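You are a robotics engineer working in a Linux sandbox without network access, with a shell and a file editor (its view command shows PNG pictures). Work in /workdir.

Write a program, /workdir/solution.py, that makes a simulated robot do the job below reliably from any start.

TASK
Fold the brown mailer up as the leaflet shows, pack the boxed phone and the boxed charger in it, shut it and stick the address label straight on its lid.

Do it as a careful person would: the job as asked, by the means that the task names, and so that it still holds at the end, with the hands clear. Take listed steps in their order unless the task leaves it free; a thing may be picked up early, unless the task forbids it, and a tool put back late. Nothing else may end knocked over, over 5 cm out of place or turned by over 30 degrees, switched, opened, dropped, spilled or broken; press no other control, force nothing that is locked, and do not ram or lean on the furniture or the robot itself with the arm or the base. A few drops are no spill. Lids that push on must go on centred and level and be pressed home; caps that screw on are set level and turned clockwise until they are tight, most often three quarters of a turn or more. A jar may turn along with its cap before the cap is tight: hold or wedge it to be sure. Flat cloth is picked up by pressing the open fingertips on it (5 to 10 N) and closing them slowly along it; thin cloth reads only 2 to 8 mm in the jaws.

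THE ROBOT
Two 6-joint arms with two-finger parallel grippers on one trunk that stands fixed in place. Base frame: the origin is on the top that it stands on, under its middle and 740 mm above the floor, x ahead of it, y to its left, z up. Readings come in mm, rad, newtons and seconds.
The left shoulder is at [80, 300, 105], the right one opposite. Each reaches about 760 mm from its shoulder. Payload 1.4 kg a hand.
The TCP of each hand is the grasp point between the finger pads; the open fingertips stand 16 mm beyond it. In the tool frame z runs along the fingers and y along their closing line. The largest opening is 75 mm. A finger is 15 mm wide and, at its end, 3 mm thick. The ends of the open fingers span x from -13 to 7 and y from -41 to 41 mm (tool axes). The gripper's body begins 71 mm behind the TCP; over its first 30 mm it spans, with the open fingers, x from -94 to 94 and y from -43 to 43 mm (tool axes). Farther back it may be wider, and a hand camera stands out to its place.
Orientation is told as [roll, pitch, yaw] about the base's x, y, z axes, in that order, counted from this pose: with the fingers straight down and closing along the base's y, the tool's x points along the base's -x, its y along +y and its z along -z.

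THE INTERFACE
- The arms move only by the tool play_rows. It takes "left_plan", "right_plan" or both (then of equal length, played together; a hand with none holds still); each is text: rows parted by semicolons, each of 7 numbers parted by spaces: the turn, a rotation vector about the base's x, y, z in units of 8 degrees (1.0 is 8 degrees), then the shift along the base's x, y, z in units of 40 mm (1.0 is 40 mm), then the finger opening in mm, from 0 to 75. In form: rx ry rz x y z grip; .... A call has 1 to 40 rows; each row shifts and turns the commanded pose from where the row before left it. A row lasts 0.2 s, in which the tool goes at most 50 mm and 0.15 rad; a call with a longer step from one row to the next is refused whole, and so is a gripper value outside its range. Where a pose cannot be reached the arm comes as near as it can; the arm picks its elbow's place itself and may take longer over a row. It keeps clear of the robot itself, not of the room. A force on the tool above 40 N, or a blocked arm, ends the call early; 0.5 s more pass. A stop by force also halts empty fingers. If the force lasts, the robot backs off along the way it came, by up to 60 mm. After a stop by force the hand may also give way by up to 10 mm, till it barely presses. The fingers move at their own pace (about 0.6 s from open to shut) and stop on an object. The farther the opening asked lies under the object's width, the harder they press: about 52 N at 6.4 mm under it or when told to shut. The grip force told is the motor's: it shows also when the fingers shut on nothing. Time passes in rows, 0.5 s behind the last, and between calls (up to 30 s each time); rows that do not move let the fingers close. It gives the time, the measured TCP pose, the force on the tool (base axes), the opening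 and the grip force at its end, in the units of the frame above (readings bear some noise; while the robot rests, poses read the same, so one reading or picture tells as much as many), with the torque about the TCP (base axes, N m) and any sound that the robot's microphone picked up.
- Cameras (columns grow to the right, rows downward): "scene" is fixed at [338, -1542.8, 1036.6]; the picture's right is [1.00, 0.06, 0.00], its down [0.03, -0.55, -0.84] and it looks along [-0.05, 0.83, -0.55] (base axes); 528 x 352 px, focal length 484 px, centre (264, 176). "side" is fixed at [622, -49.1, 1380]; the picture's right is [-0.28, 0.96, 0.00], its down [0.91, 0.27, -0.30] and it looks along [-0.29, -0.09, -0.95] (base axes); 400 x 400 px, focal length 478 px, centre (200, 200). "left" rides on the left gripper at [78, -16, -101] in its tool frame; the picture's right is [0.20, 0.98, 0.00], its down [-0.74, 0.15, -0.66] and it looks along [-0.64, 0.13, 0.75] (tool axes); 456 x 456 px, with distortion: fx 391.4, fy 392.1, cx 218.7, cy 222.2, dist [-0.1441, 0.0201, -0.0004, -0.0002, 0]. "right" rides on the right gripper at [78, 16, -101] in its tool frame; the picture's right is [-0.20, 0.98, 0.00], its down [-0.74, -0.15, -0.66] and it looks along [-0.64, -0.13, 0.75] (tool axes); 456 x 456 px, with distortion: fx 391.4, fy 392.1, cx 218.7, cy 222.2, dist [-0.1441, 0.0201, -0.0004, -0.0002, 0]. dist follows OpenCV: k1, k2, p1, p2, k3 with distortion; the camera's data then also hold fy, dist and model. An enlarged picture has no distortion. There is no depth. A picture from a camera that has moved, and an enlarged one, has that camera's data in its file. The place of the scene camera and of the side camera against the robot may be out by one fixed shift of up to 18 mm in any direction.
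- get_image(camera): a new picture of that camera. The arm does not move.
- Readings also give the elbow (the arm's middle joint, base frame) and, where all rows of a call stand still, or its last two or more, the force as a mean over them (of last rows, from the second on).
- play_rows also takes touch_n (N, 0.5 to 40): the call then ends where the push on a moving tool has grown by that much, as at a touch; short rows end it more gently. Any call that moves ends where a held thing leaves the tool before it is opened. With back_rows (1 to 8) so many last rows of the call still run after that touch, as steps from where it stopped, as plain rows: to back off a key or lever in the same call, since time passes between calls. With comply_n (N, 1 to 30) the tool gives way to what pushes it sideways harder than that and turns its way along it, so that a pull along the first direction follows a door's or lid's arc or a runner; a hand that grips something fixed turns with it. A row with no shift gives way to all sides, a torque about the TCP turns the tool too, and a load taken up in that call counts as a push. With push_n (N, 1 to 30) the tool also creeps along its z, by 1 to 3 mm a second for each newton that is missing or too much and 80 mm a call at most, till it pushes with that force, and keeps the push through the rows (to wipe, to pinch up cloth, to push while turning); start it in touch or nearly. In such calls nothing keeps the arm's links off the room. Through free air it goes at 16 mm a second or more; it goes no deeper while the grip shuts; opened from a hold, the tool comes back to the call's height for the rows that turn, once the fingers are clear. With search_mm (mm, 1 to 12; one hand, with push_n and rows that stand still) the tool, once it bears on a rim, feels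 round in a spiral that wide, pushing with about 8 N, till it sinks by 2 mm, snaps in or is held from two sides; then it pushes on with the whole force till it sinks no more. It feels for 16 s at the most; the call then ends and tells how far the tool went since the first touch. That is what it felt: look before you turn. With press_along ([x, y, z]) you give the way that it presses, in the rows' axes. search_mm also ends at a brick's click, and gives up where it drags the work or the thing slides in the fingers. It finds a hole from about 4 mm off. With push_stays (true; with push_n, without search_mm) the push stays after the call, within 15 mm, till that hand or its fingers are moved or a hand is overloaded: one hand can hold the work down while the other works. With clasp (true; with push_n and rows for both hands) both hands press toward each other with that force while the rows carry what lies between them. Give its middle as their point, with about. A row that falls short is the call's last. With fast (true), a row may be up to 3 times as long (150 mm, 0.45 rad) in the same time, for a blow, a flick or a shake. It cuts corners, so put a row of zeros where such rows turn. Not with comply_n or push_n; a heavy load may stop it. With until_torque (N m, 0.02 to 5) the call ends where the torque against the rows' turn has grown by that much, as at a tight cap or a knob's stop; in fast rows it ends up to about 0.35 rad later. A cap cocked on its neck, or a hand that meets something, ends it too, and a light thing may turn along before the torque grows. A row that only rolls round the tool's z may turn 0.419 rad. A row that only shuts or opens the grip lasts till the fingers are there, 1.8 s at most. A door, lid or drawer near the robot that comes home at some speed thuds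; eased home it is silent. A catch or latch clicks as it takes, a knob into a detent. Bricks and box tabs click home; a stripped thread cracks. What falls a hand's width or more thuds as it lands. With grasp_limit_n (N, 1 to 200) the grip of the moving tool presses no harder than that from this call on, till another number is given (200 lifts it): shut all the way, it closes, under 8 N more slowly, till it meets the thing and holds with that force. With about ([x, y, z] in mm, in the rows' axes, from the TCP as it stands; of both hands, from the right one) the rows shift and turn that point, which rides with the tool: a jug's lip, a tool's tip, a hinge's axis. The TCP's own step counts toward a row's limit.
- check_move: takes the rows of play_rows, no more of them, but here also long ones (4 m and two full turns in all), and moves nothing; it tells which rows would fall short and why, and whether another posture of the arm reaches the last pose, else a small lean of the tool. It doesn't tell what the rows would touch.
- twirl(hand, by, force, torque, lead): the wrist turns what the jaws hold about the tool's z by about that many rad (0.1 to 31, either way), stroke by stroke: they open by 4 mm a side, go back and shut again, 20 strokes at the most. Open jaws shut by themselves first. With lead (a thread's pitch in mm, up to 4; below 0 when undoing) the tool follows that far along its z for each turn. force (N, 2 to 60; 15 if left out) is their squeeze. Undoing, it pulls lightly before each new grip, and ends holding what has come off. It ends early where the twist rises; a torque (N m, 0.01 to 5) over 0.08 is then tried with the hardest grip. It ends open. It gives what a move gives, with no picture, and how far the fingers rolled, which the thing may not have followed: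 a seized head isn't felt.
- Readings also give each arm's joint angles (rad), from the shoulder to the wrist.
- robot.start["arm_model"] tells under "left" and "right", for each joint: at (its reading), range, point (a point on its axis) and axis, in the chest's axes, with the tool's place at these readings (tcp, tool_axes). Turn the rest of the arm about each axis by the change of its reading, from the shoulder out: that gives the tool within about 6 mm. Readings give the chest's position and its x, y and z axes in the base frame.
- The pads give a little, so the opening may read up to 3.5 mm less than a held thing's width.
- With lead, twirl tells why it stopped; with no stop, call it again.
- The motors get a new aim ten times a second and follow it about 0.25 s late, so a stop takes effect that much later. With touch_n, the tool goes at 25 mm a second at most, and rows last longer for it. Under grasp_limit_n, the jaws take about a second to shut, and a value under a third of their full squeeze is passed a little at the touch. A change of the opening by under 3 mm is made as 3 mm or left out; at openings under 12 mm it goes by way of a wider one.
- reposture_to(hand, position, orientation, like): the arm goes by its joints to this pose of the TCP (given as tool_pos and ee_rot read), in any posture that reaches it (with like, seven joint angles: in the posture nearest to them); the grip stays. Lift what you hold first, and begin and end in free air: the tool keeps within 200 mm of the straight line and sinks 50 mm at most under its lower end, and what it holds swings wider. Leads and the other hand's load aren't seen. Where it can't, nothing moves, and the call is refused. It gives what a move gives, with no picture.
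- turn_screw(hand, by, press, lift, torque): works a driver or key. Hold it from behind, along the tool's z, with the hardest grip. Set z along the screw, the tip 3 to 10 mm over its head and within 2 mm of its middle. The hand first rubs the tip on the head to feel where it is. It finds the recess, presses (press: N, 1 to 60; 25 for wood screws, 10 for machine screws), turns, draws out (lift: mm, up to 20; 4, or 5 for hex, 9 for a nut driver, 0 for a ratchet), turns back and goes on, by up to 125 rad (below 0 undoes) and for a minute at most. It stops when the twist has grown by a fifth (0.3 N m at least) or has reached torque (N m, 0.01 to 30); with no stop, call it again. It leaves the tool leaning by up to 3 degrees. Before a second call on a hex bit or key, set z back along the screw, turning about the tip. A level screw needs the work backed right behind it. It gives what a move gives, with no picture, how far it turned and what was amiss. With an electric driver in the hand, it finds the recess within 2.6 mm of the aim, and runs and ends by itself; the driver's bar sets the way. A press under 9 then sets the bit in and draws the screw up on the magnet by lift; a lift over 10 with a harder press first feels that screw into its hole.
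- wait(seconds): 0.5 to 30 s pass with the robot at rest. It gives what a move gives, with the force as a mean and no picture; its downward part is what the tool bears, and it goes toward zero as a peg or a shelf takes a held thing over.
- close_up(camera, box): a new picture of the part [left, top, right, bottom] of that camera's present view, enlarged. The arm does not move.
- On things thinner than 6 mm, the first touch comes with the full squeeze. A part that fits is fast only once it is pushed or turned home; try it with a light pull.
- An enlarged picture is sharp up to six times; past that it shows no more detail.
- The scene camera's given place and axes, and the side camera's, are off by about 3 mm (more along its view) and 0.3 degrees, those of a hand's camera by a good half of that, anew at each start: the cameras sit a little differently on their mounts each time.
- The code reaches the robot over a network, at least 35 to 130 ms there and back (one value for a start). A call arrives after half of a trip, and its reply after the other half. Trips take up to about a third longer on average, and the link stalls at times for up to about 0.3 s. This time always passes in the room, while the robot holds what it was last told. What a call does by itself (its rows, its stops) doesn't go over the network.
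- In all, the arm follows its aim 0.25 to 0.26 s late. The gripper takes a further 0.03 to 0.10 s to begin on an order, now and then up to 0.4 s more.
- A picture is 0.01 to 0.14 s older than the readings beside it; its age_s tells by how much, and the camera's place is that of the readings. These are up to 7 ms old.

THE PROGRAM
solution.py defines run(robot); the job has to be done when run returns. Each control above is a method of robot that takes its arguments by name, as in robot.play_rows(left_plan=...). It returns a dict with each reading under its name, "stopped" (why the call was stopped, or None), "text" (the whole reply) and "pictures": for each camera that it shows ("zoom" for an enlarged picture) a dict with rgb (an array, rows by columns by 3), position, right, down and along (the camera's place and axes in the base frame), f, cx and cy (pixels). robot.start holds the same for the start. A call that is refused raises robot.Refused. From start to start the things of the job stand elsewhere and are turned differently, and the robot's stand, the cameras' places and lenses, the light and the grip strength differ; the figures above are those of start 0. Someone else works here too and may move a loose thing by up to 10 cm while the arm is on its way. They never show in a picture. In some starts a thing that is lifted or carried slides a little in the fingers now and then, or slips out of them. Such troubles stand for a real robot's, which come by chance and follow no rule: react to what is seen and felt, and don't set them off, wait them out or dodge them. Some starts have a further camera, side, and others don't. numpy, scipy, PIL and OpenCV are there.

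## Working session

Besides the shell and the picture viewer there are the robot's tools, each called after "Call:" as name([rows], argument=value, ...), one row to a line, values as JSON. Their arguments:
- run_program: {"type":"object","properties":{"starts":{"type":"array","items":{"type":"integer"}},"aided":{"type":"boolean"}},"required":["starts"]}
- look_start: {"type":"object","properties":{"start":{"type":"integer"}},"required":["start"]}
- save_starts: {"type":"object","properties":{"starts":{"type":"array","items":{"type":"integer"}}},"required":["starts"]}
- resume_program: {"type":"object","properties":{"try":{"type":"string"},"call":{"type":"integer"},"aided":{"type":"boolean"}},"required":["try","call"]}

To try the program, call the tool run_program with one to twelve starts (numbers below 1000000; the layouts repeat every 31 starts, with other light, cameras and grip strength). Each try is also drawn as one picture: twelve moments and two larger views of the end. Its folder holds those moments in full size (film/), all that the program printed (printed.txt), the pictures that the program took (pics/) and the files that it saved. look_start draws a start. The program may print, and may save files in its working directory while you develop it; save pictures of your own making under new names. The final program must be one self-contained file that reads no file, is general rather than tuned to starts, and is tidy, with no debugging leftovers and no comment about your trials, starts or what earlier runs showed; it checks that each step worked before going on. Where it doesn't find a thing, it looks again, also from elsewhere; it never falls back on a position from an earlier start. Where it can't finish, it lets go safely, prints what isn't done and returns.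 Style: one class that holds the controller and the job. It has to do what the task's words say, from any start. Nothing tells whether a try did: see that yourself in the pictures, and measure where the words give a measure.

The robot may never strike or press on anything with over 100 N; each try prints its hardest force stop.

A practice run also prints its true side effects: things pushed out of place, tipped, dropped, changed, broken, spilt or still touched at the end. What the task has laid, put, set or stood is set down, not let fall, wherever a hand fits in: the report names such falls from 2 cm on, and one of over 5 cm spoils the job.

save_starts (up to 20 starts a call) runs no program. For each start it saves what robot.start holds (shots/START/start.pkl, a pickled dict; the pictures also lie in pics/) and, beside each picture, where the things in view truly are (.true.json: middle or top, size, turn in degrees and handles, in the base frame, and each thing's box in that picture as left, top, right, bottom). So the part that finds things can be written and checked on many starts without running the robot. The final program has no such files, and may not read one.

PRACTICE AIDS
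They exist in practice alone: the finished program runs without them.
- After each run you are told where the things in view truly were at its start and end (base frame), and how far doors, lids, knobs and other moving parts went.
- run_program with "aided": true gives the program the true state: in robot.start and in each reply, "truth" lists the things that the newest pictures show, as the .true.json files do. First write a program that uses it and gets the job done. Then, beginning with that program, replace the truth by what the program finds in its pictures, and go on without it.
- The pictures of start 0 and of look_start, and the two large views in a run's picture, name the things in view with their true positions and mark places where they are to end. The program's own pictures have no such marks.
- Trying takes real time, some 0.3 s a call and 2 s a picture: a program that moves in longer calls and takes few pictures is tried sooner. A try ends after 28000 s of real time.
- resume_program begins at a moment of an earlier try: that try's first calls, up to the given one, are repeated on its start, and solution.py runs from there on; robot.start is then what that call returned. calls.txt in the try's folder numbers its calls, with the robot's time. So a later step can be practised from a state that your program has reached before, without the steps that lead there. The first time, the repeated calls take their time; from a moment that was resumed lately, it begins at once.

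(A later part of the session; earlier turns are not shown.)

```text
truly, parts that move: brown mailer front wall turns from 90 (shut) to 0 (open) degrees: 0 at the start, 0 to 161.5 on the way, 89.4 at the end; brown mailer left front ear turns from 90 (shut) to 0 (open) degrees: -0 at the start, -77.5 to 157.8 on the way, 89.6 at the end; brown mailer right front ear turns from 90 (shut) to 0 (open) degrees: -0 at the start, -78.9 to 169 on the way, 89.7 at the end; brown mailer left outer wall turns from 90 (shut) to 0 (open) degrees: 0 at the start, 0 to 90.5 on the way, 89.6 at the end; brown mailer left wall top turns from 90 (shut) to 0 (open) degrees: 0 at the start, 0 to 100.1 on the way, 83.7 at the end; brown mailer right outer wall turns from 90 (shut) to 0 (open) degrees: 0 at the start, -0.2 to 90.5 on the way, 89.6 at the end; brown mailer left inner wall turns from 90 (shut) to 0 (open) degrees: 0 at the start, 0 to 111.3 on the way, 95.7 at the end; brown mailer back wall turns from 90 (shut) to 0 (open) degrees: -0 at the start, -0 to 159.9 on the way, 91 at the end

start 5003: the program ran to its end; ended at 1412 s after 587 calls; force stops 2, the hardest at 44 N; side effects: none; picture: runs/119_start5003/film.png
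truly, at the start (base frame, mm): brown mailer middle [237.0, -206.0, 2.0], turned 124.0 degrees; boxed phone middle [285.0, -567.0, 9.0], turned 33.0 degrees; brown mailer inside top [233.0, -208.0, 3.0], turned 124.0 degrees; boxed charger middle [147.0, -605.0, 10.0], turned 131.0 degrees; address label middle [274.0, 160.0, 75.0], turned 99.0 degrees; brown mailer left front ear middle [392.0, -264.0, 2.0], turned to -0.0 degrees (shut 90.0, open 0.0); brown mailer left wall top middle [334.0, -351.0, 2.0], turned to 0.0 degrees (shut 90.0, open 0.0); brown mailer left outer wall middle [315.0, -322.0, 2.0], turned to 0.0 degrees (shut 90.0, open 0.0); brown mailer left inner wall middle [353.0, -380.0, 2.0], turned to 0.0 degrees (shut 90.0, open 0.0); brown mailer front wall middle [318.0, -151.0, 2.0], turned to 0.0 degrees (shut 90.0, open 0.0); brown mailer left back ear middle [232.0, -372.0, 2.0], turned to 0.0 degrees (shut 90.0, open 0.0); label feeder middle [236.0, 154.0, 38.0], turned 99.0 degrees; brown mailer back wall middle [155.0, -261.0, 2.0], turned to -0.0 degrees (shut 90.0, open 0.0); brown mailer left lid wing middle [141.0, -416.0, 2.0], turned to 0.0 degrees (shut 90.0, open 0.0); brown mailer right front ear middle [242.0, -40.0, 2.0], turned to -0.0 degrees (shut 90.0, open 0.0); brown mailer right outer wall middle [158.0, -90.0, 2.0], turned to 0.0 degrees (shut 90.0, open 0.0)
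truly, at the end (base frame, mm): brown mailer middle [331.0, -61.0, 2.0], turned 43.0 degrees; boxed phone middle [328.0, -67.0, 12.0], turned -136.0 degrees; brown mailer inside top [328.0, -58.0, 3.0], turned 43.0 degrees; boxed charger middle [328.0, -69.0, 31.0], turned -137.0 degrees; address label middle [344.0, -48.0, 64.0], turned 41.0 degrees; label feeder middle [236.0, 154.0, 38.0], turned 99.0 degrees; brown mailer right back ear middle [383.0, 38.0, 31.0], turned to 89.6 degrees (shut 90.0, open 0.0); brown mailer right wall top middle [407.0, 11.0, 65.0], turned to 81.4 degrees (shut 90.0, open 0.0); brown mailer right outer wall middle [410.0, 14.0, 33.0], turned to 89.6 degrees (shut 90.0, open 0.0); brown mailer right inner wall middle [405.0, 9.0, 35.0], turned to 97.9 degrees (shut 90.0, open 0.0); brown mailer right lid wing middle [400.0, 4.0, 39.0], turned to 96.5 degrees (shut 90.0, open 0.0); brown mailer right front ear middle [433.0, -15.0, 32.0], turned to 89.6 degrees (shut 90.0, open 0.0); brown mailer back wall middle [286.0, -13.0, 33.0], turned to 90.8 degrees (shut 90.0, open 0.0); brown mailer lid middle [331.0, -60.0, 62.0], turned to 91.2 degrees (shut 90.0, open 0.0); brown mailer left front ear middle [280.0, -160.0, 32.0], turned to 89.6 degrees (shut 90.0, open 0.0); brown mailer left wall top middle [255.0, -133.0, 65.0], turned to 82.2 degrees (shut 90.0, open 0.0)
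truly, parts that move: brown mailer left front ear turns from 90 (shut) to 0 (open) degrees: -0 at the start, -71.9 to 153 on the way, 89.6 at the end; brown mailer left wall top turns from 90 (shut) to 0 (open) degrees: 0 at the start, 0 to 99.6 on the way, 82.2 at the end; brown mailer left outer wall turns from 90 (shut) to 0 (open) degrees: 0 at the start, -0.3 to 90.4 on the way, 89.6 at the end; brown mailer left inner wall turns from 90 (shut) to 0 (open) degrees: 0 at the start, 0 to 111.3 on the way, 97.1 at the end; brown mailer front wall turns from 90 (shut) to 0 (open) degrees: 0 at the start, 0 to 159.1 on the way, 89.6 at the end; brown mailer left back ear turns from 90 (shut) to 0 (open) degrees: 0 at the start, -75.2 to 146.4 on the way, 89.6 at the end; brown mailer back wall turns from 90 (shut) to 0 (open) degrees: -0 at the start, -0 to 160.1 on the way, 90.8 at the end; brown mailer left lid wing turns from 90 (shut) to 0 (open) degrees: 0 at the start, 0 to 170.5 on the way, 99 at the end

start 5006: the program ran to its end; ended at 1542 s after 629 calls; force stops 0; side effects: none; picture: runs/119_start5006/film.png
truly, at the start (base frame, mm): brown mailer middle [223.0, -184.0, 2.0], turned 80.0 degrees; boxed phone middle [272.0, -572.0, 9.0], turned 122.0 degrees; brown mailer inside top [219.0, -183.0, 3.0], turned 80.0 degrees; boxed charger middle [114.0, -630.0, 10.0], turned 125.0 degrees; address label middle [252.0, 181.0, 75.0], turned 99.0 degrees; brown mailer left front ear middle [295.0, -333.0, 2.0], turned to -0.0 degrees (shut 90.0, open 0.0); brown mailer front wall middle [320.0, -201.0, 2.0], turned to 0.0 degrees (shut 90.0, open 0.0); label feeder middle [215.0, 175.0, 38.0], turned 99.0 degrees; brown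 mailer left outer wall middle [198.0, -321.0, 2.0], turned to 0.0 degrees (shut 90.0, open 0.0); brown mailer left wall top middle [192.0, -356.0, 2.0], turned to 0.0 degrees (shut 90.0, open 0.0); brown mailer left inner wall middle [186.0, -389.0, 2.0], turned to 0.0 degrees (shut 90.0, open 0.0); brown mailer right front ear middle [343.0, -68.0, 2.0], turned to -0.0 degrees (shut 90.0, open 0.0); brown mailer right outer wall middle [248.0, -46.0, 2.0], turned to 0.0 degrees (shut 90.0, open 0.0); brown mailer left back ear middle [104.0, -299.0, 2.0], turned to 0.0 degrees (shut 90.0, open 0.0); brown mailer back wall middle [127.0, -166.0, 2.0], turned to -0.0 degrees (shut 90.0, open 0.0); brown mailer right inner wall middle [261.0, 22.0, 2.0], turned to 0.0 degrees (shut 90.0, open 0.0)
truly, at the end (base frame, mm): brown mailer middle [286.0, -52.0, 2.0], turned 54.0 degrees; boxed phone middle [289.0, -53.0, 12.0], turned -126.0 degrees; brown mailer inside top [283.0, -49.0, 3.0], turned 54.0 degrees; boxed charger middle [288.0, -56.0, 31.0], turned -126.0 degrees; address label middle [296.0, -34.0, 64.0], turned 53.0 degrees; label feeder middle [215.0, 175.0, 38.0], turned 99.0 degrees; brown mailer right wall top middle [348.0, 34.0, 65.0], turned to 83.8 degrees (shut 90.0, open 0.0); brown mailer right back ear middle [319.0, 55.0, 31.0], turned to 89.6 degrees (shut 90.0, open 0.0); brown mailer right outer wall middle [350.0, 36.0, 33.0], turned to 89.6 degrees (shut 90.0, open 0.0); brown mailer right inner wall middle [346.0, 31.0, 34.0], turned to 95.5 degrees (shut 90.0, open 0.0); brown mailer right lid wing middle [341.0, 24.0, 39.0], turned to 97.3 degrees (shut 90.0, open 0.0); brown mailer right front ear middle [378.0, 12.0, 32.0], turned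 to 89.6 degrees (shut 90.0, open 0.0); brown mailer back wall middle [233.0, -13.0, 33.0], turned to 90.8 degrees (shut 90.0, open 0.0); brown mailer lid middle [286.0, -51.0, 62.0], turned to 91.2 degrees (shut 90.0, open 0.0); brown mailer tuck flap middle [338.0, -89.0, 32.0], turned to 88.4 degrees (shut 90.0, open 0.0); brown mailer front wall middle [340.0, -91.0, 33.0], turned to 89.6 degrees (shut 90.0, open 0.0)
truly, parts that move: brown mailer left front ear turns from 90 (shut) to 0 (open) degrees: -0 at the start, -78.2 to 162.9 on the way, 89.6 at the end; brown mailer front wall turns from 90 (shut) to 0 (open) degrees: 0 at the start, 0 to 161.2 on the way, 89.6 at the end; brown mailer left outer wall turns from 90 (shut) to 0 (open) degrees: 0 at the start, -0.1 to 90.4 on the way, 89.6 at the end; brown mailer left wall top turns from 90 (shut) to 0 (open) degrees: 0 at the start, -0.3 to 99.9 on the way, 82.7 at the end; brown mailer left inner wall turns from 90 (shut) to 0 (open) degrees: 0 at the start, -0.3 to 111 on the way, 96.6 at the end; brown mailer right front ear turns from 90 (shut) to 0 (open) degrees: -0 at the start, -78.2 to 149 on the way, 89.6 at the end; brown mailer right outer wall turns from 90 (shut) to 0 (open) degrees: 0 at the start, -0.2 to 90.4 on the way, 89.6 at the end; brown mailer left back ear turns from 90 (shut) to 0 (open) degrees: 0 at the start, -72.3 to 155.8 on the way, 89.6 at the end

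start 5009: the program ran to its end; ended at 1282 s after 517 calls; force stops 0; side effects: none; picture: runs/119_start5009/film.png
truly, at the start (base frame, mm): brown mailer middle [260.0, -190.0, 2.0], turned 110.0 degrees; boxed phone middle [315.0, -612.0, 9.0], turned -95.0 degrees; brown mailer inside top [256.0, -191.0, 3.0], turned 110.0 degrees; boxed charger middle [194.0, -588.0, 10.0], turned -41.0 degrees; address label middle [176.0, 144.0, 75.0], turned 107.0 degrees; brown mailer left front ear middle [396.0, -284.0, 2.0], turned to -0.0 degrees (shut 90.0, open 0.0); brown mailer left outer wall middle [307.0, -321.0, 2.0], turned to 0.0 degrees (shut 90.0, open 0.0); brown mailer left wall top middle [319.0, -354.0, 2.0], turned to 0.0 degrees (shut 90.0, open 0.0); brown mailer left inner wall middle [330.0, -386.0, 2.0], turned to 0.0 degrees (shut 90.0, open 0.0); brown mailer front wall middle [352.0, -156.0, 2.0], turned to 0.0 degrees (shut 90.0, open 0.0); brown mailer left back ear middle [214.0, -349.0, 2.0], turned to 0.0 degrees (shut 90.0, open 0.0); brown mailer back wall middle [167.0, -223.0, 2.0], turned to -0.0 degrees (shut 90.0, open 0.0); brown mailer right front ear middle [305.0, -30.0, 2.0], turned to -0.0 degrees (shut 90.0, open 0.0); brown mailer left lid wing middle [116.0, -369.0, 2.0], turned to 0.0 degrees (shut 90.0, open 0.0); label feeder middle [140.0, 133.0, 38.0], turned 107.0 degrees; brown mailer right outer wall middle [212.0, -58.0, 2.0], turned to 0.0 degrees (shut 90.0, open 0.0)
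truly, at the end (base frame, mm): brown mailer middle [330.0, -79.0, 2.0], turned 46.0 degrees; boxed phone middle [330.0, -84.0, 12.0], turned 47.0 degrees; brown mailer inside top [327.0, -77.0, 3.0], turned 46.0 degrees; boxed charger middle [330.0, -85.0, 31.0], turned 47.0 degrees; address label middle [343.0, -64.0, 64.0], turned 46.0 degrees; brown mailer left wall top middle [257.0, -155.0, 65.0], turned to 83.4 degrees (shut 90.0, open 0.0); brown mailer right back ear middle [377.0, 21.0, 31.0], turned to 89.6 degrees (shut 90.0, open 0.0); brown mailer right wall top middle [403.0, -3.0, 65.0], turned to 80.4 degrees (shut 90.0, open 0.0); brown mailer left front ear middle [284.0, -181.0, 32.0], turned to 89.6 degrees (shut 90.0, open 0.0); brown mailer lid middle [330.0, -79.0, 62.0], turned to 91.0 degrees (shut 90.0, open 0.0); brown mailer right outer wall middle [405.0, -1.0, 33.0], turned to 89.6 degrees (shut 90.0, open 0.0); brown mailer front wall middle [378.0, -126.0, 33.0], turned to 89.3 degrees (shut 90.0, open 0.0); brown mailer left lid wing middle [265.0, -148.0, 39.0], turned to 96.3 degrees (shut 90.0, open 0.0); brown mailer tuck flap middle [376.0, -124.0, 32.0], turned to 88.6 degrees (shut 90.0, open 0.0); brown mailer right inner wall middle [400.0, -6.0, 35.0], turned to 98.8 degrees (shut 90.0, open 0.0); label feeder middle [140.0, 133.0, 38.0], turned 107.0 degrees
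truly, parts that move: brown mailer left front ear turns from 90 (shut) to 0 (open) degrees: -0 at the start, -70.5 to 153.7 on the way, 89.6 at the end; brown mailer left outer wall turns from 90 (shut) to 0 (open) degrees: 0 at the start, -0.2 to 90.4 on the way, 89.6 at the end; brown mailer left wall top turns from 90 (shut) to 0 (open) degrees: 0 at the start, 0 to 99.9 on the way, 83.4 at the end; brown mailer left inner wall turns from 90 (shut) to 0 (open) degrees: 0 at the start, 0 to 110.8 on the way, 95.9 at the end; brown mailer front wall turns from 90 (shut) to 0 (open) degrees: 0 at the start, 0 to 158.6 on the way, 89.3 at the end; brown mailer left back ear turns from 90 (shut) to 0 (open) degrees: 0 at the start, -75 to 144.1 on the way, 89.6 at the end; brown mailer back wall turns from 90 (shut) to 0 (open) degrees: -0 at the start, -0.1 to 160.7 on the way, 91.1 at the end; brown mailer right front ear turns from 90 (shut) to 0 (open) degrees: -0 at the start, -70.5 to 166.2 on the way, 89.6 at the end

start 5012: the program ran to its end; ended at 1417 s after 598 calls; force stops 2, the hardest at 40 N; side effects: none; picture: runs/119_start5012/film.png
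truly, at the start (base frame, mm): brown mailer middle [249.0, 18.0, 2.0], turned 117.0 degrees; boxed phone middle [289.0, -396.0, 9.0], turned -22.0 degrees; brown mailer inside top [245.0, 16.0, 3.0], turned 117.0 degrees; boxed charger middle [171.0, -386.0, 10.0], turned -81.0 degrees; address label middle [326.0, 293.0, 75.0], turned 87.0 degrees; label feeder middle [288.0, 295.0, 38.0], turned 87.0 degrees; brown mailer left inner wall middle [342.0, -169.0, 2.0], turned to 0.0 degrees (shut 90.0, open 0.0); brown mailer right front ear middle [275.0, 182.0, 2.0], turned to -0.0 degrees (shut 90.0, open 0.0); brown mailer left wall top middle [327.0, -138.0, 2.0], turned to 0.0 degrees (shut 90.0, open 0.0); brown mailer left outer wall middle [312.0, -107.0, 2.0], turned to 0.0 degrees (shut 90.0, open 0.0); brown mailer left back ear middle [223.0, -146.0, 2.0], turned to 0.0 degrees (shut 90.0, open 0.0); brown mailer left front ear middle [396.0, -59.0, 2.0], turned to -0.0 degrees (shut 90.0, open 0.0); brown mailer front wall middle [337.0, 62.0, 2.0], turned to 0.0 degrees (shut 90.0, open 0.0); brown mailer right wall top middle [171.0, 175.0, 2.0], turned to 0.0 degrees (shut 90.0, open 0.0); brown mailer right inner wall middle [156.0, 205.0, 2.0], turned to 0.0 degrees (shut 90.0, open 0.0); brown mailer right outer wall middle [187.0, 143.0, 2.0], turned to 0.0 degrees (shut 90.0, open 0.0)
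truly, at the end (base frame, mm): brown mailer middle [347.0, -101.0, 2.0], turned 48.0 degrees; boxed phone middle [347.0, -106.0, 12.0], turned 48.0 degrees; brown mailer inside top [344.0, -98.0, 3.0], turned 48.0 degrees; address label middle [359.0, -87.0, 64.0], turned 50.0 degrees; label feeder middle [288.0, 295.0, 38.0], turned 87.0 degrees; brown mailer left wall top middle [277.0, -179.0, 65.0], turned to 86.5 degrees (shut 90.0, open 0.0); brown mailer left front ear middle [305.0, -204.0, 32.0], turned to 89.6 degrees (shut 90.0, open 0.0); brown mailer left lid wing middle [284.0, -172.0, 39.0], turned to 95.7 degrees (shut 90.0, open 0.0); brown mailer left outer wall middle [275.0, -182.0, 33.0], turned to 89.6 degrees (shut 90.0, open 0.0); brown mailer left inner wall middle [280.0, -177.0, 34.0], turned to 92.8 degrees (shut 90.0, open 0.0); brown mailer front wall middle [397.0, -146.0, 33.0], turned to 89.4 degrees (shut 90.0, open 0.0); brown mailer tuck flap middle [395.0, -144.0, 32.0], turned to 88.6 degrees (shut 90.0, open 0.0); brown mailer lid middle [347.0, -101.0, 62.0], turned to 91.0 degrees (shut 90.0, open 0.0); brown mailer left back ear middle [250.0, -155.0, 31.0], turned to 89.6 degrees (shut 90.0, open 0.0); brown mailer right back ear middle [391.0, 1.0, 31.0], turned to 89.6 degrees (shut 90.0, open 0.0); brown mailer right wall top middle [418.0, -23.0, 65.0], turned to 82.0 degrees (shut 90.0, open 0.0)
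truly, parts that move: brown mailer left inner wall turns from 90 (shut) to 0 (open) degrees: 0 at the start, -0.1 to 110.7 on the way, 92.8 at the end; brown mailer right front ear turns from 90 (shut) to 0 (open) degrees: -0 at the start, -75.8 to 167.1 on the way, 89.6 at the end; brown mailer left wall top turns from 90 (shut) to 0 (open) degrees: 0 at the start, -0.1 to 93.7 on the way, 86.5 at the end; brown mailer left outer wall turns from 90 (shut) to 0 (open) degrees: 0 at the start, 0 to 90.5 on the way, 89.6 at the end; brown mailer left back ear turns from 90 (shut) to 0 (open) degrees: 0 at the start, -76.5 to 147.7 on the way, 89.6 at the end; brown mailer left front ear turns from 90 (shut) to 0 (open) degrees: -0 at the start, -75.8 to 162.3 on the way, 89.6 at the end; brown mailer front wall turns from 90 (shut) to 0 (open) degrees: 0 at the start, 0 to 160.5 on the way, 89.4 at the end; brown mailer right wall top turns from 90 (shut) to 0 (open) degrees: 0 at the start, -0.1 to 100.1 on the way, 82 at the end

start 5015: the program ran to its end; ended at 1314 s after 532 calls; force stops 0; side effects: none; picture: runs/119_start5015/film.png
truly, at the start (base frame, mm): brown mailer middle [281.0, -220.0, 2.0], turned 115.0 degrees; boxed phone middle [295.0, -641.0, 9.0], turned 75.0 degrees; brown mailer inside top [277.0, -221.0, 3.0], turned 115.0 degrees; boxed charger middle [185.0, -605.0, 10.0], turned 65.0 degrees; address label middle [243.0, 87.0, 75.0], turned 80.0 degrees; brown mailer left front ear middle [426.0, -300.0, 2.0], turned to -0.0 degrees (shut 90.0, open 0.0); brown mailer left outer wall middle [341.0, -346.0, 2.0], turned to 0.0 degrees (shut 90.0, open 0.0); brown mailer left wall top middle [356.0,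 -378.0, 2.0], turned to 0.0 degrees (shut 90.0, open 0.0); brown mailer left inner wall middle [370.0, -409.0, 2.0], turned to 0.0 degrees (shut 90.0, open 0.0); brown mailer front wall middle [369.0, -178.0, 2.0], turned to 0.0 degrees (shut 90.0, open 0.0); brown mailer left back ear middle [251.0, -383.0, 2.0], turned to 0.0 degrees (shut 90.0, open 0.0); brown mailer back wall middle [192.0, -262.0, 2.0], turned to -0.0 degrees (shut 90.0, open 0.0); brown mailer right front ear middle [311.0, -56.0, 2.0], turned to -0.0 degrees (shut 90.0, open 0.0); brown mailer left lid wing middle [155.0, -412.0, 2.0], turned to 0.0 degrees (shut 90.0, open 0.0); label feeder middle [206.0, 93.0, 38.0], turned 80.0 degrees; brown mailer right outer wall middle [221.0, -93.0, 2.0], turned to 0.0 degrees (shut 90.0, open 0.0)
truly, at the end (base frame, mm): brown mailer middle [345.0, -127.0, 2.0], turned 36.0 degrees; boxed phone middle [345.0, -130.0, 12.0], turned -144.0 degrees; brown mailer inside top [342.0, -124.0, 3.0], turned 36.0 degrees; boxed charger middle [342.0, -133.0, 31.0], turned -144.0 degrees; address label middle [359.0, -115.0, 64.0], turned 36.0 degrees; brown mailer left wall top middle [260.0, -189.0, 65.0], turned to 81.8 degrees (shut 90.0, open 0.0); brown mailer lid middle [344.0, -127.0, 62.0], turned to 91.2 degrees (shut 90.0, open 0.0); label feeder middle [206.0, 93.0, 38.0], turned 80.0 degrees; brown mailer front wall middle [384.0, -181.0, 33.0], turned to 89.5 degrees (shut 90.0, open 0.0); brown mailer tuck flap middle [383.0, -178.0, 32.0], turned to 88.4 degrees (shut 90.0, open 0.0); brown mailer left front ear middle [282.0, -219.0, 32.0], turned to 89.6 degrees (shut 90.0, open 0.0); brown mailer left lid wing middle [269.0, -183.0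, 39.0], turned to 97.8 degrees (shut 90.0, open 0.0); brown mailer left inner wall middle [263.0, -187.0, 34.0], turned to 97.5 degrees (shut 90.0, open 0.0); brown mailer left outer wall middle [257.0, -191.0, 33.0], turned to 89.6 degrees (shut 90.0, open 0.0); brown mailer right wall top middle [430.0, -65.0, 65.0], turned to 82.4 degrees (shut 90.0, open 0.0); brown mailer left back ear middle [239.0, -160.0, 31.0], turned to 89.6 degrees (shut 90.0, open 0.0)
truly, parts that move: brown mailer left front ear turns from 90 (shut) to 0 (open) degrees: -0 at the start, -68.9 to 157.6 on the way, 89.6 at the end; brown mailer left outer wall turns from 90 (shut) to 0 (open) degrees: 0 at the start, -0.2 to 90.5 on the way, 89.6 at the end; brown mailer left wall top turns from 90 (shut) to 0 (open) degrees: 0 at the start, 0 to 100.1 on the way, 81.8 at the end; brown mailer left inner wall turns from 90 (shut) to 0 (open) degrees: 0 at the start, 0 to 110.2 on the way, 97.5 at the end; brown mailer front wall turns from 90 (shut) to 0 (open) degrees: 0 at the start, 0 to 158 on the way, 89.5 at the end; brown mailer left back ear turns from 90 (shut) to 0 (open) degrees: 0 at the start, -77.2 to 143 on the way, 89.6 at the end; brown mailer back wall turns from 90 (shut) to 0 (open) degrees: -0 at the start, -0.1 to 160.8 on the way, 90.9 at the end; brown mailer right front ear turns from 90 (shut) to 0 (open) degrees: -0 at the start, -68.9 to 167.7 on the way, 89.7 at the end

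start 5018: the program ran to its end; ended at 1137 s after 476 calls; force stops 5, the hardest at 47 N; side effects: post box left inner is still touched; post box front is still touched; post box does not stay where it was left; picture: runs/119_start5018/film.png
truly, at the start (base frame, mm): brown mailer middle [271.0, -250.0, 2.0], turned 60.0 degrees; boxed phone middle [275.0, -595.0, 9.0], turned 94.0 degrees; brown mailer inside top [268.0, -248.0, 3.0], turned 60.0 degrees; boxed charger middle [164.0, -541.0, 10.0], turned 96.0 degrees; address label middle [354.0, 88.0, 75.0], turned 89.0 degrees; brown mailer front wall middle [357.0, -298.0, 2.0], turned to 0.0 degrees (shut 90.0, open 0.0); brown mailer right front ear middle [422.0, -180.0, 2.0], turned to -0.0 degrees (shut 90.0, open 0.0); brown mailer left front ear middle [289.0, -415.0, 2.0], turned to -0.0 degrees (shut 90.0, open 0.0); brown mailer right outer wall middle [340.0, -128.0, 2.0], turned to 0.0 degrees (shut 90.0, open 0.0); brown mailer right wall top middle [358.0, -97.0, 2.0], turned to 0.0 degrees (shut 90.0, open 0.0); label feeder middle [316.0, 89.0, 38.0], turned 89.0 degrees; brown mailer left outer wall middle [202.0, -371.0, 2.0], turned to 0.0 degrees (shut 90.0, open 0.0); brown mailer right inner wall middle [374.0, -67.0, 2.0], turned to 0.0 degrees (shut 90.0, open 0.0); brown mailer back wall middle [186.0, -201.0, 2.0], turned to -0.0 degrees (shut 90.0, open 0.0); brown mailer left wall top middle [185.0, -402.0, 2.0], turned to 0.0 degrees (shut 90.0, open 0.0); brown mailer right back ear middle [254.0, -85.0, 2.0], turned to 0.0 degrees (shut 90.0, open 0.0)
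truly, at the end (base frame, mm): brown mailer middle [242.0, 148.0, 134.0], turned -166.0 degrees; boxed phone middle [275.0, -595.0, 9.0], turned 94.0 degrees; brown mailer inside top [243.0, 144.0, 132.0], turned -166.0 degrees; boxed charger middle [150.0, -570.0, 10.0], turned 94.0 degrees; address label middle [355.0, 88.0, 75.0], turned 89.0 degrees; brown mailer left inner wall middle [330.0, 120.0, 167.0], turned to 47.6 degrees (shut 90.0, open 0.0); brown mailer left back ear middle [357.0, 120.0, 116.0], turned to 88.4 degrees (shut 90.0, open 0.0); brown mailer left wall top middle [363.0, 124.0, 168.0], turned to 58.2 degrees (shut 90.0, open 0.0); brown mailer left outer wall middle [356.0, 150.0, 147.0], turned to 85.4 degrees (shut 90.0, open 0.0); brown mailer left front ear middle [345.0, 171.0, 177.0], turned to 92.8 degrees (shut 90.0, open 0.0); brown mailer back wall middle [256.0, 80.0, 95.0], turned to 78.2 degrees (shut 90.0, open 0.0); brown mailer front wall middle [242.0, 164.0, 207.0], turned to 89.2 degrees (shut 90.0, open 0.0); label feeder middle [317.0, 89.0, 38.0], turned 89.0 degrees; brown mailer lid middle [279.0, -10.0, 113.0], turned to -21.5 degrees (shut 90.0, open 0.0); brown mailer left lid wing middle [397.0, 17.0, 107.0], turned to 0.0 degrees (shut 90.0, open 0.0); brown mailer right back ear middle [128.0, 45.0, 91.0], turned to -23.7 degrees (shut 90.0, open 0.0)
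truly, parts that move: brown mailer front wall turns from 90 (shut) to 0 (open) degrees: 0 at the start, 0 to 160.4 on the way, 89.2 at the end; brown mailer right front ear turns from 90 (shut) to 0 (open) degrees: -0 at the start, -140 to -0 on the way, -140 at the end; brown mailer left front ear turns from 90 (shut) to 0 (open) degrees: -0 at the start, -74.4 to 155.6 on the way, 92.8 at the end; brown mailer right outer wall turns from 90 (shut) to 0 (open) degrees: 0 at the start, 0 to 4.1 on the way, 2 at the end; brown mailer right wall top turns from 90 (shut) to 0 (open) degrees: 0 at the start, 0 to 1.3 on the way, 1.3 at the end; brown mailer left outer wall turns from 90 (shut) to 0 (open) degrees: 0 at the start, -0.2 to 91.4 on the way, 85.4 at the end; brown mailer right inner wall turns from 90 (shut) to 0 (open) degrees: 0 at the start, 0 to 1.3 on the way, 1.3 at the end; brown mailer back wall turns from 90 (shut) to 0 (open) degrees: -0 at the start, -0.1 to 160.8 on the way, 78.2 at the end
Giving up: cannot roll a side wall in: the mailer cannot be made out.
Not done: folding the mailer, packing the phone, packing the charger, shutting the mailer, sticking the label on straight.

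start 5021: the program ran to its end; ended at 1090 s after 471 calls; force stops 6, the hardest at 51 N; side effects: none; picture: runs/119_start5021/film.png
truly, at the start (base frame, mm): brown mailer middle [229.0, -73.0, 2.0], turned 59.0 degrees; boxed phone middle [319.0, -525.0, 9.0], turned -109.0 degrees; brown mailer inside top [226.0, -71.0, 3.0], turned 59.0 degrees; boxed charger middle [168.0, -498.0, 10.0], turned 142.0 degrees; address label middle [251.0, 267.0, 75.0], turned 99.0 degrees; brown mailer left front ear middle [243.0, -238.0, 2.0], turned to -0.0 degrees (shut 90.0, open 0.0); label feeder middle [213.0, 261.0, 38.0], turned 99.0 degrees; brown mailer front wall middle [313.0, -123.0, 2.0], turned to 0.0 degrees (shut 90.0, open 0.0); brown mailer right inner wall middle [336.0, 107.0, 2.0], turned to 0.0 degrees (shut 90.0, open 0.0); brown mailer right wall top middle [319.0, 77.0, 2.0], turned to 0.0 degrees (shut 90.0, open 0.0); brown mailer left outer wall middle [157.0, -193.0, 2.0], turned to -0.0 degrees (shut 90.0, open 0.0); brown mailer right outer wall middle [301.0, 47.0, 2.0], turned to -0.0 degrees (shut 90.0, open 0.0); brown mailer left wall top middle [140.0, -223.0, 2.0], turned to 0.0 degrees (shut 90.0, open 0.0); brown mailer right back ear middle [215.0, 92.0, 2.0], turned to 0.0 degrees (shut 90.0, open 0.0); brown mailer left inner wall middle [122.0, -253.0, 2.0], turned to 0.0 degrees (shut 90.0, open 0.0); brown mailer right front ear middle [381.0, -7.0, 2.0], turned to -0.0 degrees (shut 90.0, open 0.0)
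truly, at the end (base frame, mm): brown mailer middle [378.0, -78.0, 2.0], turned 103.0 degrees; boxed phone middle [319.0, -525.0, 9.0], turned -109.0 degrees; brown mailer inside top [374.0, -79.0, 3.0], turned 103.0 degrees; boxed charger middle [168.0, -498.0, 10.0], turned 142.0 degrees; address label middle [251.0, 267.0, 75.0], turned 99.0 degrees; brown mailer left lid wing middle [303.0, -218.0, 120.0], turned to -1.2 degrees (shut 90.0, open 0.0); brown mailer left wall top middle [400.0, -181.0, 65.0], turned to 80.2 degrees (shut 90.0, open 0.0); brown mailer left back ear middle [365.0, -189.0, 32.0], turned to 89.6 degrees (shut 90.0, open 0.0); brown mailer left outer wall middle [401.0, -184.0, 33.0], turned to 89.6 degrees (shut 90.0, open 0.0); brown mailer left inner wall middle [400.0, -177.0, 35.0], turned to 99.1 degrees (shut 90.0, open 0.0); brown mailer left front ear middle [436.0, -172.0, 32.0], turned to 89.9 degrees (shut 90.0, open 0.0); brown mailer tuck flap middle [260.0, -104.0, 196.0], turned to 69.9 degrees (shut 90.0, open 0.0); brown mailer lid middle [278.0, -100.0, 119.0], turned to -33.0 degrees (shut 90.0, open 0.0); brown mailer back wall middle [313.0, -92.0, 33.0], turned to 89.9 degrees (shut 90.0, open 0.0); label feeder middle [214.0, 261.0, 38.0], turned 99.0 degrees; brown mailer right lid wing middle [251.0, 17.0, 120.0], turned to 0.1 degrees (shut 90.0, open 0.0)
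truly, parts that move: brown mailer left front ear turns from 90 (shut) to 0 (open) degrees: -0 at the start, -76.7 to 167.3 on the way, 89.9 at the end; brown mailer front wall turns from 90 (shut) to 0 (open) degrees: 0 at the start, 0 to 160.9 on the way, 89.9 at the end; brown mailer right inner wall turns from 90 (shut) to 0 (open) degrees: 0 at the start, 0 to 110.4 on the way, 97.1 at the end; brown mailer right wall top turns from 90 (shut) to 0 (open) degrees: 0 at the start, 0 to 100.5 on the way, 82.2 at the end; brown mailer left outer wall turns from 90 (shut) to 0 (open) degrees: -0 at the start, -0 to 90.5 on the way, 89.6 at the end; brown mailer right outer wall turns from 90 (shut) to 0 (open) degrees: -0 at the start, -0.3 to 90.4 on the way, 89.6 at the end; brown mailer left wall top turns from 90 (shut) to 0 (open) degrees: 0 at the start, -0.1 to 100.6 on the way, 80.2 at the end; brown mailer right back ear turns from 90 (shut) to 0 (open) degrees: 0 at the start, -71.7 to 148 on the way, 89.6 at the end
Giving up: cannot fold a wing: six tries failed.
Not done: packing the phone, packing the charger, shutting the mailer, sticking the label on straight.

start 5024: the program ran to its end; ended at 1312 s after 551 calls; force stops 0; side effects: none; picture: runs/119_start5024/film.png
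truly, at the start (base frame, mm): brown mailer middle [251.0, -228.0, 2.0], turned 119.0 degrees; boxed phone middle [312.0, -614.0, 9.0], turned -166.0 degrees; brown mailer inside top [247.0, -230.0, 3.0], turned 119.0 degrees; boxed charger middle [173.0, -538.0, 10.0], turned 15.0 degrees; address label middle [240.0, 167.0, 75.0], turned 74.0 degrees; brown mailer left front ear middle [401.0, -298.0, 2.0], turned to -0.0 degrees (shut 90.0, open 0.0); brown mailer left outer wall middle [319.0, -350.0, 2.0], turned to 0.0 degrees (shut 90.0, open 0.0); brown mailer left wall top middle [336.0, -380.0, 2.0], turned to 0.0 degrees (shut 90.0, open 0.0); brown mailer left inner wall middle [353.0, -410.0, 2.0], turned to 0.0 degrees (shut 90.0, open 0.0); brown mailer front wall middle [336.0, -180.0, 2.0], turned to 0.0 degrees (shut 90.0, open 0.0); brown mailer left back ear middle [232.0, -393.0, 2.0], turned to 0.0 degrees (shut 90.0, open 0.0); label feeder middle [204.0, 177.0, 38.0], turned 74.0 degrees; brown mailer back wall middle [165.0, -276.0, 2.0], turned to -0.0 degrees (shut 90.0, open 0.0); brown mailer right front ear middle [269.0, -63.0, 2.0], turned to -0.0 degrees (shut 90.0, open 0.0); brown mailer right outer wall middle [182.0, -105.0, 2.0], turned to 0.0 degrees (shut 90.0, open 0.0); brown mailer left lid wing middle [138.0, -429.0, 2.0], turned to 0.0 degrees (shut 90.0, open 0.0)
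truly, at the end (base frame, mm): brown mailer middle [334.0, -63.0, 2.0], turned 44.0 degrees; boxed phone middle [332.0, -67.0, 12.0], turned -137.0 degrees; brown mailer inside top [332.0, -60.0, 3.0], turned 44.0 degrees; boxed charger middle [333.0, -68.0, 31.0], turned 44.0 degrees; address label middle [347.0, -50.0, 64.0], turned 43.0 degrees; label feeder middle [204.0, 177.0, 38.0], turned 74.0 degrees; brown mailer right back ear middle [385.0, 36.0, 31.0], turned to 89.6 degrees (shut 90.0, open 0.0); brown mailer right wall top middle [410.0, 10.0, 65.0], turned to 83.0 degrees (shut 90.0, open 0.0); brown mailer right outer wall middle [413.0, 12.0, 33.0], turned to 89.6 degrees (shut 90.0, open 0.0); brown mailer right inner wall middle [408.0, 7.0, 34.0], turned to 96.3 degrees (shut 90.0, open 0.0); brown mailer right lid wing middle [403.0, 2.0, 39.0], turned to 96.6 degrees (shut 90.0, open 0.0); brown mailer right front ear middle [436.0, -17.0, 32.0], turned to 89.6 degrees (shut 90.0, open 0.0); brown mailer back wall middle [289.0, -15.0, 33.0], turned to 90.7 degrees (shut 90.0, open 0.0); brown mailer lid middle [334.0, -62.0, 62.0], turned to 91.3 degrees (shut 90.0, open 0.0); brown mailer left front ear middle [284.0, -162.0, 32.0], turned to 89.6 degrees (shut 90.0, open 0.0); brown mailer left wall top middle [258.0, -135.0, 65.0], turned to 81.8 degrees (shut 90.0, open 0.0)
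truly, parts that move: brown mailer left front ear turns from 90 (shut) to 0 (open) degrees: -0 at the start, -70.9 to 156.8 on the way, 89.6 at the end; brown mailer left outer wall turns from 90 (shut) to 0 (open) degrees: 0 at the start, 0 to 90.6 on the way, 89.6 at the end; brown mailer left wall top turns from 90 (shut) to 0 (open) degrees: 0 at the start, 0 to 95.9 on the way, 81.8 at the end; brown mailer left inner wall turns from 90 (shut) to 0 (open) degrees: 0 at the start, 0 to 110.9 on the way, 97.5 at the end; brown mailer front wall turns from 90 (shut) to 0 (open) degrees: 0 at the start, 0 to 158.8 on the way, 89.7 at the end; brown mailer left back ear turns from 90 (shut) to 0 (open) degrees: 0 at the start, -71.3 to 144.1 on the way, 89.6 at the end; brown mailer back wall turns from 90 (shut) to 0 (open) degrees: -0 at the start, -0.1 to 158.9 on the way, 90.7 at the end; brown mailer right front ear turns from 90 (shut) to 0 (open) degrees: -0 at the start, -70.9 to 164.2 on the way, 89.6 at the end

start 5027: the program ran to its end; ended at 1280 s after 561 calls; force stops 0; side effects: none; picture: runs/119_start5027/film.png
truly, at the start (base frame, mm): brown mailer middle [312.0, -187.0, 2.0], turned 82.0 degrees; boxed phone middle [280.0, -626.0, 9.0], turned 62.0 degrees; brown mailer inside top [308.0, -186.0, 3.0], turned 82.0 degrees; boxed charger middle [134.0, -594.0, 10.0], turned 91.0 degrees; address label middle [258.0, 169.0, 75.0], turned 84.0 degrees; brown mailer left front ear middle [389.0, -334.0, 2.0], turned to 0.0 degrees (shut 90.0, open 0.0); brown mailer front wall middle [409.0, -201.0, 2.0], turned to 0.0 degrees (shut 90.0, open 0.0); brown mailer left outer wall middle [293.0, -326.0, 2.0],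 turned to 0.0 degrees (shut 90.0, open 0.0); brown mailer left wall top middle [288.0, -360.0, 2.0], turned to 0.0 degrees (shut 90.0, open 0.0); brown mailer left inner wall middle [283.0, -394.0, 2.0], turned to 0.0 degrees (shut 90.0, open 0.0); brown mailer left back ear middle [198.0, -307.0, 2.0], turned to 0.0 degrees (shut 90.0, open 0.0); label feeder middle [220.0, 173.0, 38.0], turned 84.0 degrees; brown mailer back wall middle [215.0, -173.0, 2.0], turned to -0.0 degrees (shut 90.0, open 0.0); brown mailer right front ear middle [427.0, -67.0, 2.0], turned to 0.0 degrees (shut 90.0, open 0.0); brown mailer right outer wall middle [332.0, -48.0, 2.0], turned to 0.0 degrees (shut 90.0, open 0.0); brown mailer right inner wall middle [341.0, 20.0, 2.0], turned to 0.0 degrees (shut 90.0, open 0.0)
truly, at the end (base frame, mm): brown mailer middle [329.0, -90.0, 2.0], turned 53.0 degrees; boxed phone middle [328.0, -97.0, 12.0], turned -127.0 degrees; brown mailer inside top [326.0, -88.0, 3.0], turned 53.0 degrees; boxed charger middle [329.0, -96.0, 31.0], turned -126.0 degrees; address label middle [339.0, -74.0, 64.0], turned 53.0 degrees; label feeder middle [220.0, 173.0, 38.0], turned 84.0 degrees; brown mailer left wall top middle [265.0, -174.0, 65.0], turned to 81.2 degrees (shut 90.0, open 0.0); brown mailer right back ear middle [363.0, 15.0, 31.0], turned to 89.6 degrees (shut 90.0, open 0.0); brown mailer left front ear middle [295.0, -197.0, 32.0], turned to 89.6 degrees (shut 90.0, open 0.0); brown mailer right wall top middle [392.0, -6.0, 65.0], turned to 82.1 degrees (shut 90.0, open 0.0); brown mailer lid middle [328.0, -90.0, 62.0], turned to 91.0 degrees (shut 90.0, open 0.0); brown mailer left lid wing middle [273.0, -165.0, 39.0], turned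 to 98.0 degrees (shut 90.0, open 0.0); brown mailer left inner wall middle [268.0, -171.0, 35.0], turned to 98.1 degrees (shut 90.0, open 0.0); brown mailer front wall middle [382.0, -131.0, 33.0], turned to 89.4 degrees (shut 90.0, open 0.0); brown mailer left outer wall middle [263.0, -177.0, 33.0], turned to 89.6 degrees (shut 90.0, open 0.0); brown mailer tuck flap middle [380.0, -129.0, 32.0], turned to 88.6 degrees (shut 90.0, open 0.0)
truly, parts that move: brown mailer left front ear turns from 90 (shut) to 0 (open) degrees: 0 at the start, -76.9 to 153.8 on the way, 89.6 at the end; brown mailer front wall turns from 90 (shut) to 0 (open) degrees: 0 at the start, 0 to 161 on the way, 89.4 at the end; brown mailer left outer wall turns from 90 (shut) to 0 (open) degrees: 0 at the start, 0 to 90.5 on the way, 89.6 at the end; brown mailer left wall top turns from 90 (shut) to 0 (open) degrees: 0 at the start, -0.1 to 100.5 on the way, 81.2 at the end; brown mailer left inner wall turns from 90 (shut) to 0 (open) degrees: 0 at the start, -0.1 to 112.5 on the way, 98.1 at the end; brown mailer left back ear turns from 90 (shut) to 0 (open) degrees: 0 at the start, -71.6 to 144.7 on the way, 89.6 at the end; brown mailer back wall turns from 90 (shut) to 0 (open) degrees: -0 at the start, -0 to 159 on the way, 91 at the end; brown mailer right front ear turns from 90 (shut) to 0 (open) degrees: 0 at the start, -76.9 to 168.3 on the way, 89.6 at the end
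```

```bash
cd /workdir; nproc; uptime; for d in runs/119*; do echo $d $(stat -c %y $d/pics/000_scene.png | cut -c12-19) $(ls -t $d/pics | head -1) $(stat -c %y $d/pics/$(ls -t $d/pics | head -1) | cut -c12-19) $(stat -c %y $d/film.png | cut -c12-19) $(tail -1 $d/calls.txt); done; for d in runs/116*; do echo $d $(tail -1 $d/log.txt) $(stat -c %y $d/film.png | cut -c12-19); done; cat tools/mont.py; ls runs/119_start5021/pics | grep png | tail -62 | tr '\n' ' '; echo;  ls runs/119_start5018/pics | grep png | tr '\n' ' '; echo; ls runs/119_start429/pics | grep png | tail -40 | tr '\n' ' '
```

```text
2
 16:18:54 up 22:34,  0 users,  load average: 0.22, 0.41, 0.95
runs/119_start429 00:00:00 000_left.json 00:00:00 00:00:00 491 1212.5 s play_rows
runs/119_start433 00:00:00 000_left.json 00:00:00 00:00:00 536 1282.0 s close_up
runs/119_start5000 00:00:00 000_left.json 00:00:00 00:00:00 550 1308.3 s close_up
runs/119_start5003 00:00:00 000_left.json 00:00:00 00:00:00 587 1412.1 s close_up
runs/119_start5006 00:00:00 000_left.json 00:00:00 00:00:00 629 1541.5 s close_up
runs/119_start5009 00:00:00 000_left.json 00:00:00 00:00:00 517 1281.8 s close_up
runs/119_start5012 00:00:00 000_left.json 00:00:00 00:00:00 598 1416.5 s close_up
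runs/119_start5015 00:00:00 000_left.json 00:00:00 00:00:00 532 1314.0 s close_up
runs/119_start5018 00:00:00 000_left.json 00:00:00 00:00:00 476 1137.4 s get_image
runs/119_start5021 00:00:00 000_left.json 00:00:00 00:00:00 471 1090.0 s close_up
runs/119_start5024 00:00:00 000_left.json 00:00:00 00:00:00 551 1311.7 s close_up
runs/119_start5027 00:00:00 000_left.json 00:00:00 00:00:00 561 1280.3 s close_up
runs/116_start403 end #575 1280s real 1999 cpu 144 00:00:00
runs/116_start407 end #568 1293s real 2164 cpu 145 00:00:00
runs/116_start408 end #523 1223s real 1911 cpu 148 00:00:00
runs/116_start417 end #566 1364s real 2341 cpu 266 00:00:00
runs/116_start418 end #577 1345s real 2207 cpu 161 00:00:00
runs/116_start424 end #713 1640s real 2679 cpu 195 00:00:00
runs/116_start427 end #605 1349s real 2214 cpu 152 00:00:00
runs/116_start428 end #606 1355s real 2217 cpu 159 00:00:00
runs/116_start429 end #223 454s real 638 cpu 108 00:00:00
runs/116_start431 end #601 1464s real 2466 cpu 155 00:00:00
runs/116_start432 end #560 1301s real 2102 cpu 139 00:00:00
runs/116_start433 end #471 947s real 1292 cpu 67 00:00:00
import sys, cv2, numpy as np
def mont(paths, out, cols=3, scale=1.0, labels=None):
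    ims=[cv2.imread(p) if isinstance(p,str) else p for p in paths]
    ims=[cv2.resize(i,None,fx=scale,fy=scale,interpolation=cv2.INTER_CUBIC if scale>1 else cv2.INTER_AREA) for i in ims]
    h=max(i.shape[0] for i in ims); w=max(i.shape[1] for i in ims)
    rows=(len(ims)+cols-1)//cols
    M=np.zeros((rows*h,cols*w,3),np.uint8)
    for k,i in enumerate(ims):
        r,c=divmod(k,cols); M[r*h:r*h+i.shape[0],c*w:c*w+i.shape[1]]=i
        l=labels[k] if labels else (paths[k].split('/')[-1] if isinstance(paths[k],str) else '')
        cv2.putText(M,l,(c*w+3,r*h+13),0,0.45,(0,255,255),1,cv2.LINE_AA)
    cv2.imwrite(out,M)
if __name__=='__main__':
    mont(sys.argv[4:],sys.argv[1],int(sys.argv[2]),float(sys.argv[3]))
095_zoom.png 096_zoom.png 100_zoom.png 109_zoom.png 110_zoom.png 114_zoom.png 132_zoom.png 133_zoom.png 135_zoom.png 158_zoom.png 159_zoom.png 163_zoom.png 182_zoom.png 183_zoom.png 187_zoom.png 195_zoom.png 196_zoom.png 200_zoom.png 217_zoom.png 218_zoom.png 222_zoom.png 240_zoom.png 241_zoom.png 244_zoom.png 288_zoom.png 289_zoom.png 292_zoom.png 299_zoom.png 300_zoom.png 303_zoom.png 323_zoom.png 324_zoom.png 327_zoom.png 343_zoom.png 344_zoom.png 347_zoom.png 391_zoom.png 392_zoom.png 394_zoom.png 402_zoom.png 403_zoom.png 405_zoom.png 419_zoom.png 420_zoom.png 423_zoom.png 437_zoom.png 438_zoom.png 441_zoom.png 455_zoom.png 456_zoom.png 458_zoom.png 470_zoom.png 471_zoom.png 474_zoom.png 487_zoom.png 488_zoom.png 490_zoom.png 504_zoom.png 505_zoom.png 509_zoom.png 521_zoom.png 522_zoom.png 
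000_left.png 000_right.png 000_scene.png 000_side.png 005_zoom.png 006_zoom.png 009_left.png 011_left.png 014_left.png 016_left.png 018_left.png 022_left.png 025_left.png 029_left.png 035_right.png 039_right.png 042_right.png 046_right.png 048_right.png 051_right.png 055_right.png 058_right.png 060_zoom.png 062_side.png 063_scene.png 067_zoom.png 077_zoom.png 078_zoom.png 082_zoom.png 099_zoom.png 100_zoom.png 104_zoom.png 113_zoom.png 114_zoom.png 118_zoom.png 127_zoom.png 128_zoom.png 131_zoom.png 148_zoom.png 149_zoom.png 153_zoom.png 174_zoom.png 175_zoom.png 179_zoom.png 187_zoom.png 188_zoom.png 192_zoom.png 213_zoom.png 214_zoom.png 218_zoom.png 226_zoom.png 227_zoom.png 229_zoom.png 248_zoom.png 249_zoom.png 252_zoom.png 268_zoom.png 269_zoom.png 271_zoom.png 280_zoom.png 281_zoom.png 284_zoom.png 345_zoom.png 346_zoom.png 349_zoom.png 406_zoom.png 407_zoom.png 408_zoom.png 409_zoom.png 412_right.png 416_zoom.png 417_zoom.png 420_left.png 421_zoom.png 422_zoom.png 423_zoom.png 424_zoom.png 428_right.png 429_zoom.png 430_zoom.png 433_left.png 434_zoom.png 436_zoom.png 437_zoom.png 438_zoom.png 441_right.png 444_zoom.png 445_zoom.png 448_left.png 449_zoom.png 450_zoom.png 451_zoom.png 452_zoom.png 456_right.png 459_zoom.png 460_zoom.png 463_left.png 464_zoom.png 465_zoom.png 466_zoom.png 467_zoom.png 469_right.png 473_zoom.png 474_zoom.png 477_left.png 478_zoom.png 479_zoom.png 480_zoom.png 481_zoom.png 484_right.png 487_zoom.png 488_zoom.png 491_left.png 496_zoom.png 497_zoom.png 500_zoom.png 501_zoom.png 503_right.png 508_zoom.png 509_zoom.png 512_left.png 513_zoom.png 514_zoom.png 515_zoom.png 517_zoom.png 520_right.png 523_zoom.png 524_zoom.png 527_left.png 
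358_zoom.png 361_zoom.png 377_zoom.png 378_zoom.png 383_zoom.png 422_zoom.png 424_zoom.png 426_zoom.png 440_zoom.png 441_zoom.png 443_zoom.png 450_zoom.png 451_zoom.png 456_zoom.png 475_zoom.png 476_zoom.png 479_zoom.png 498_zoom.png 499_zoom.png 503_zoom.png 510_zoom.png 511_zoom.png 513_right.png 514_zoom.png 515_zoom.png 525_zoom.png 528_zoom.png 529_zoom.png 530_zoom.png 531_zoom.png 532_zoom.png 533_zoom.png 534_zoom.png 535_zoom.png 536_zoom.png 537_zoom.png 538_zoom.png 539_zoom.png 540_zoom.png 541_zoom.png 
```

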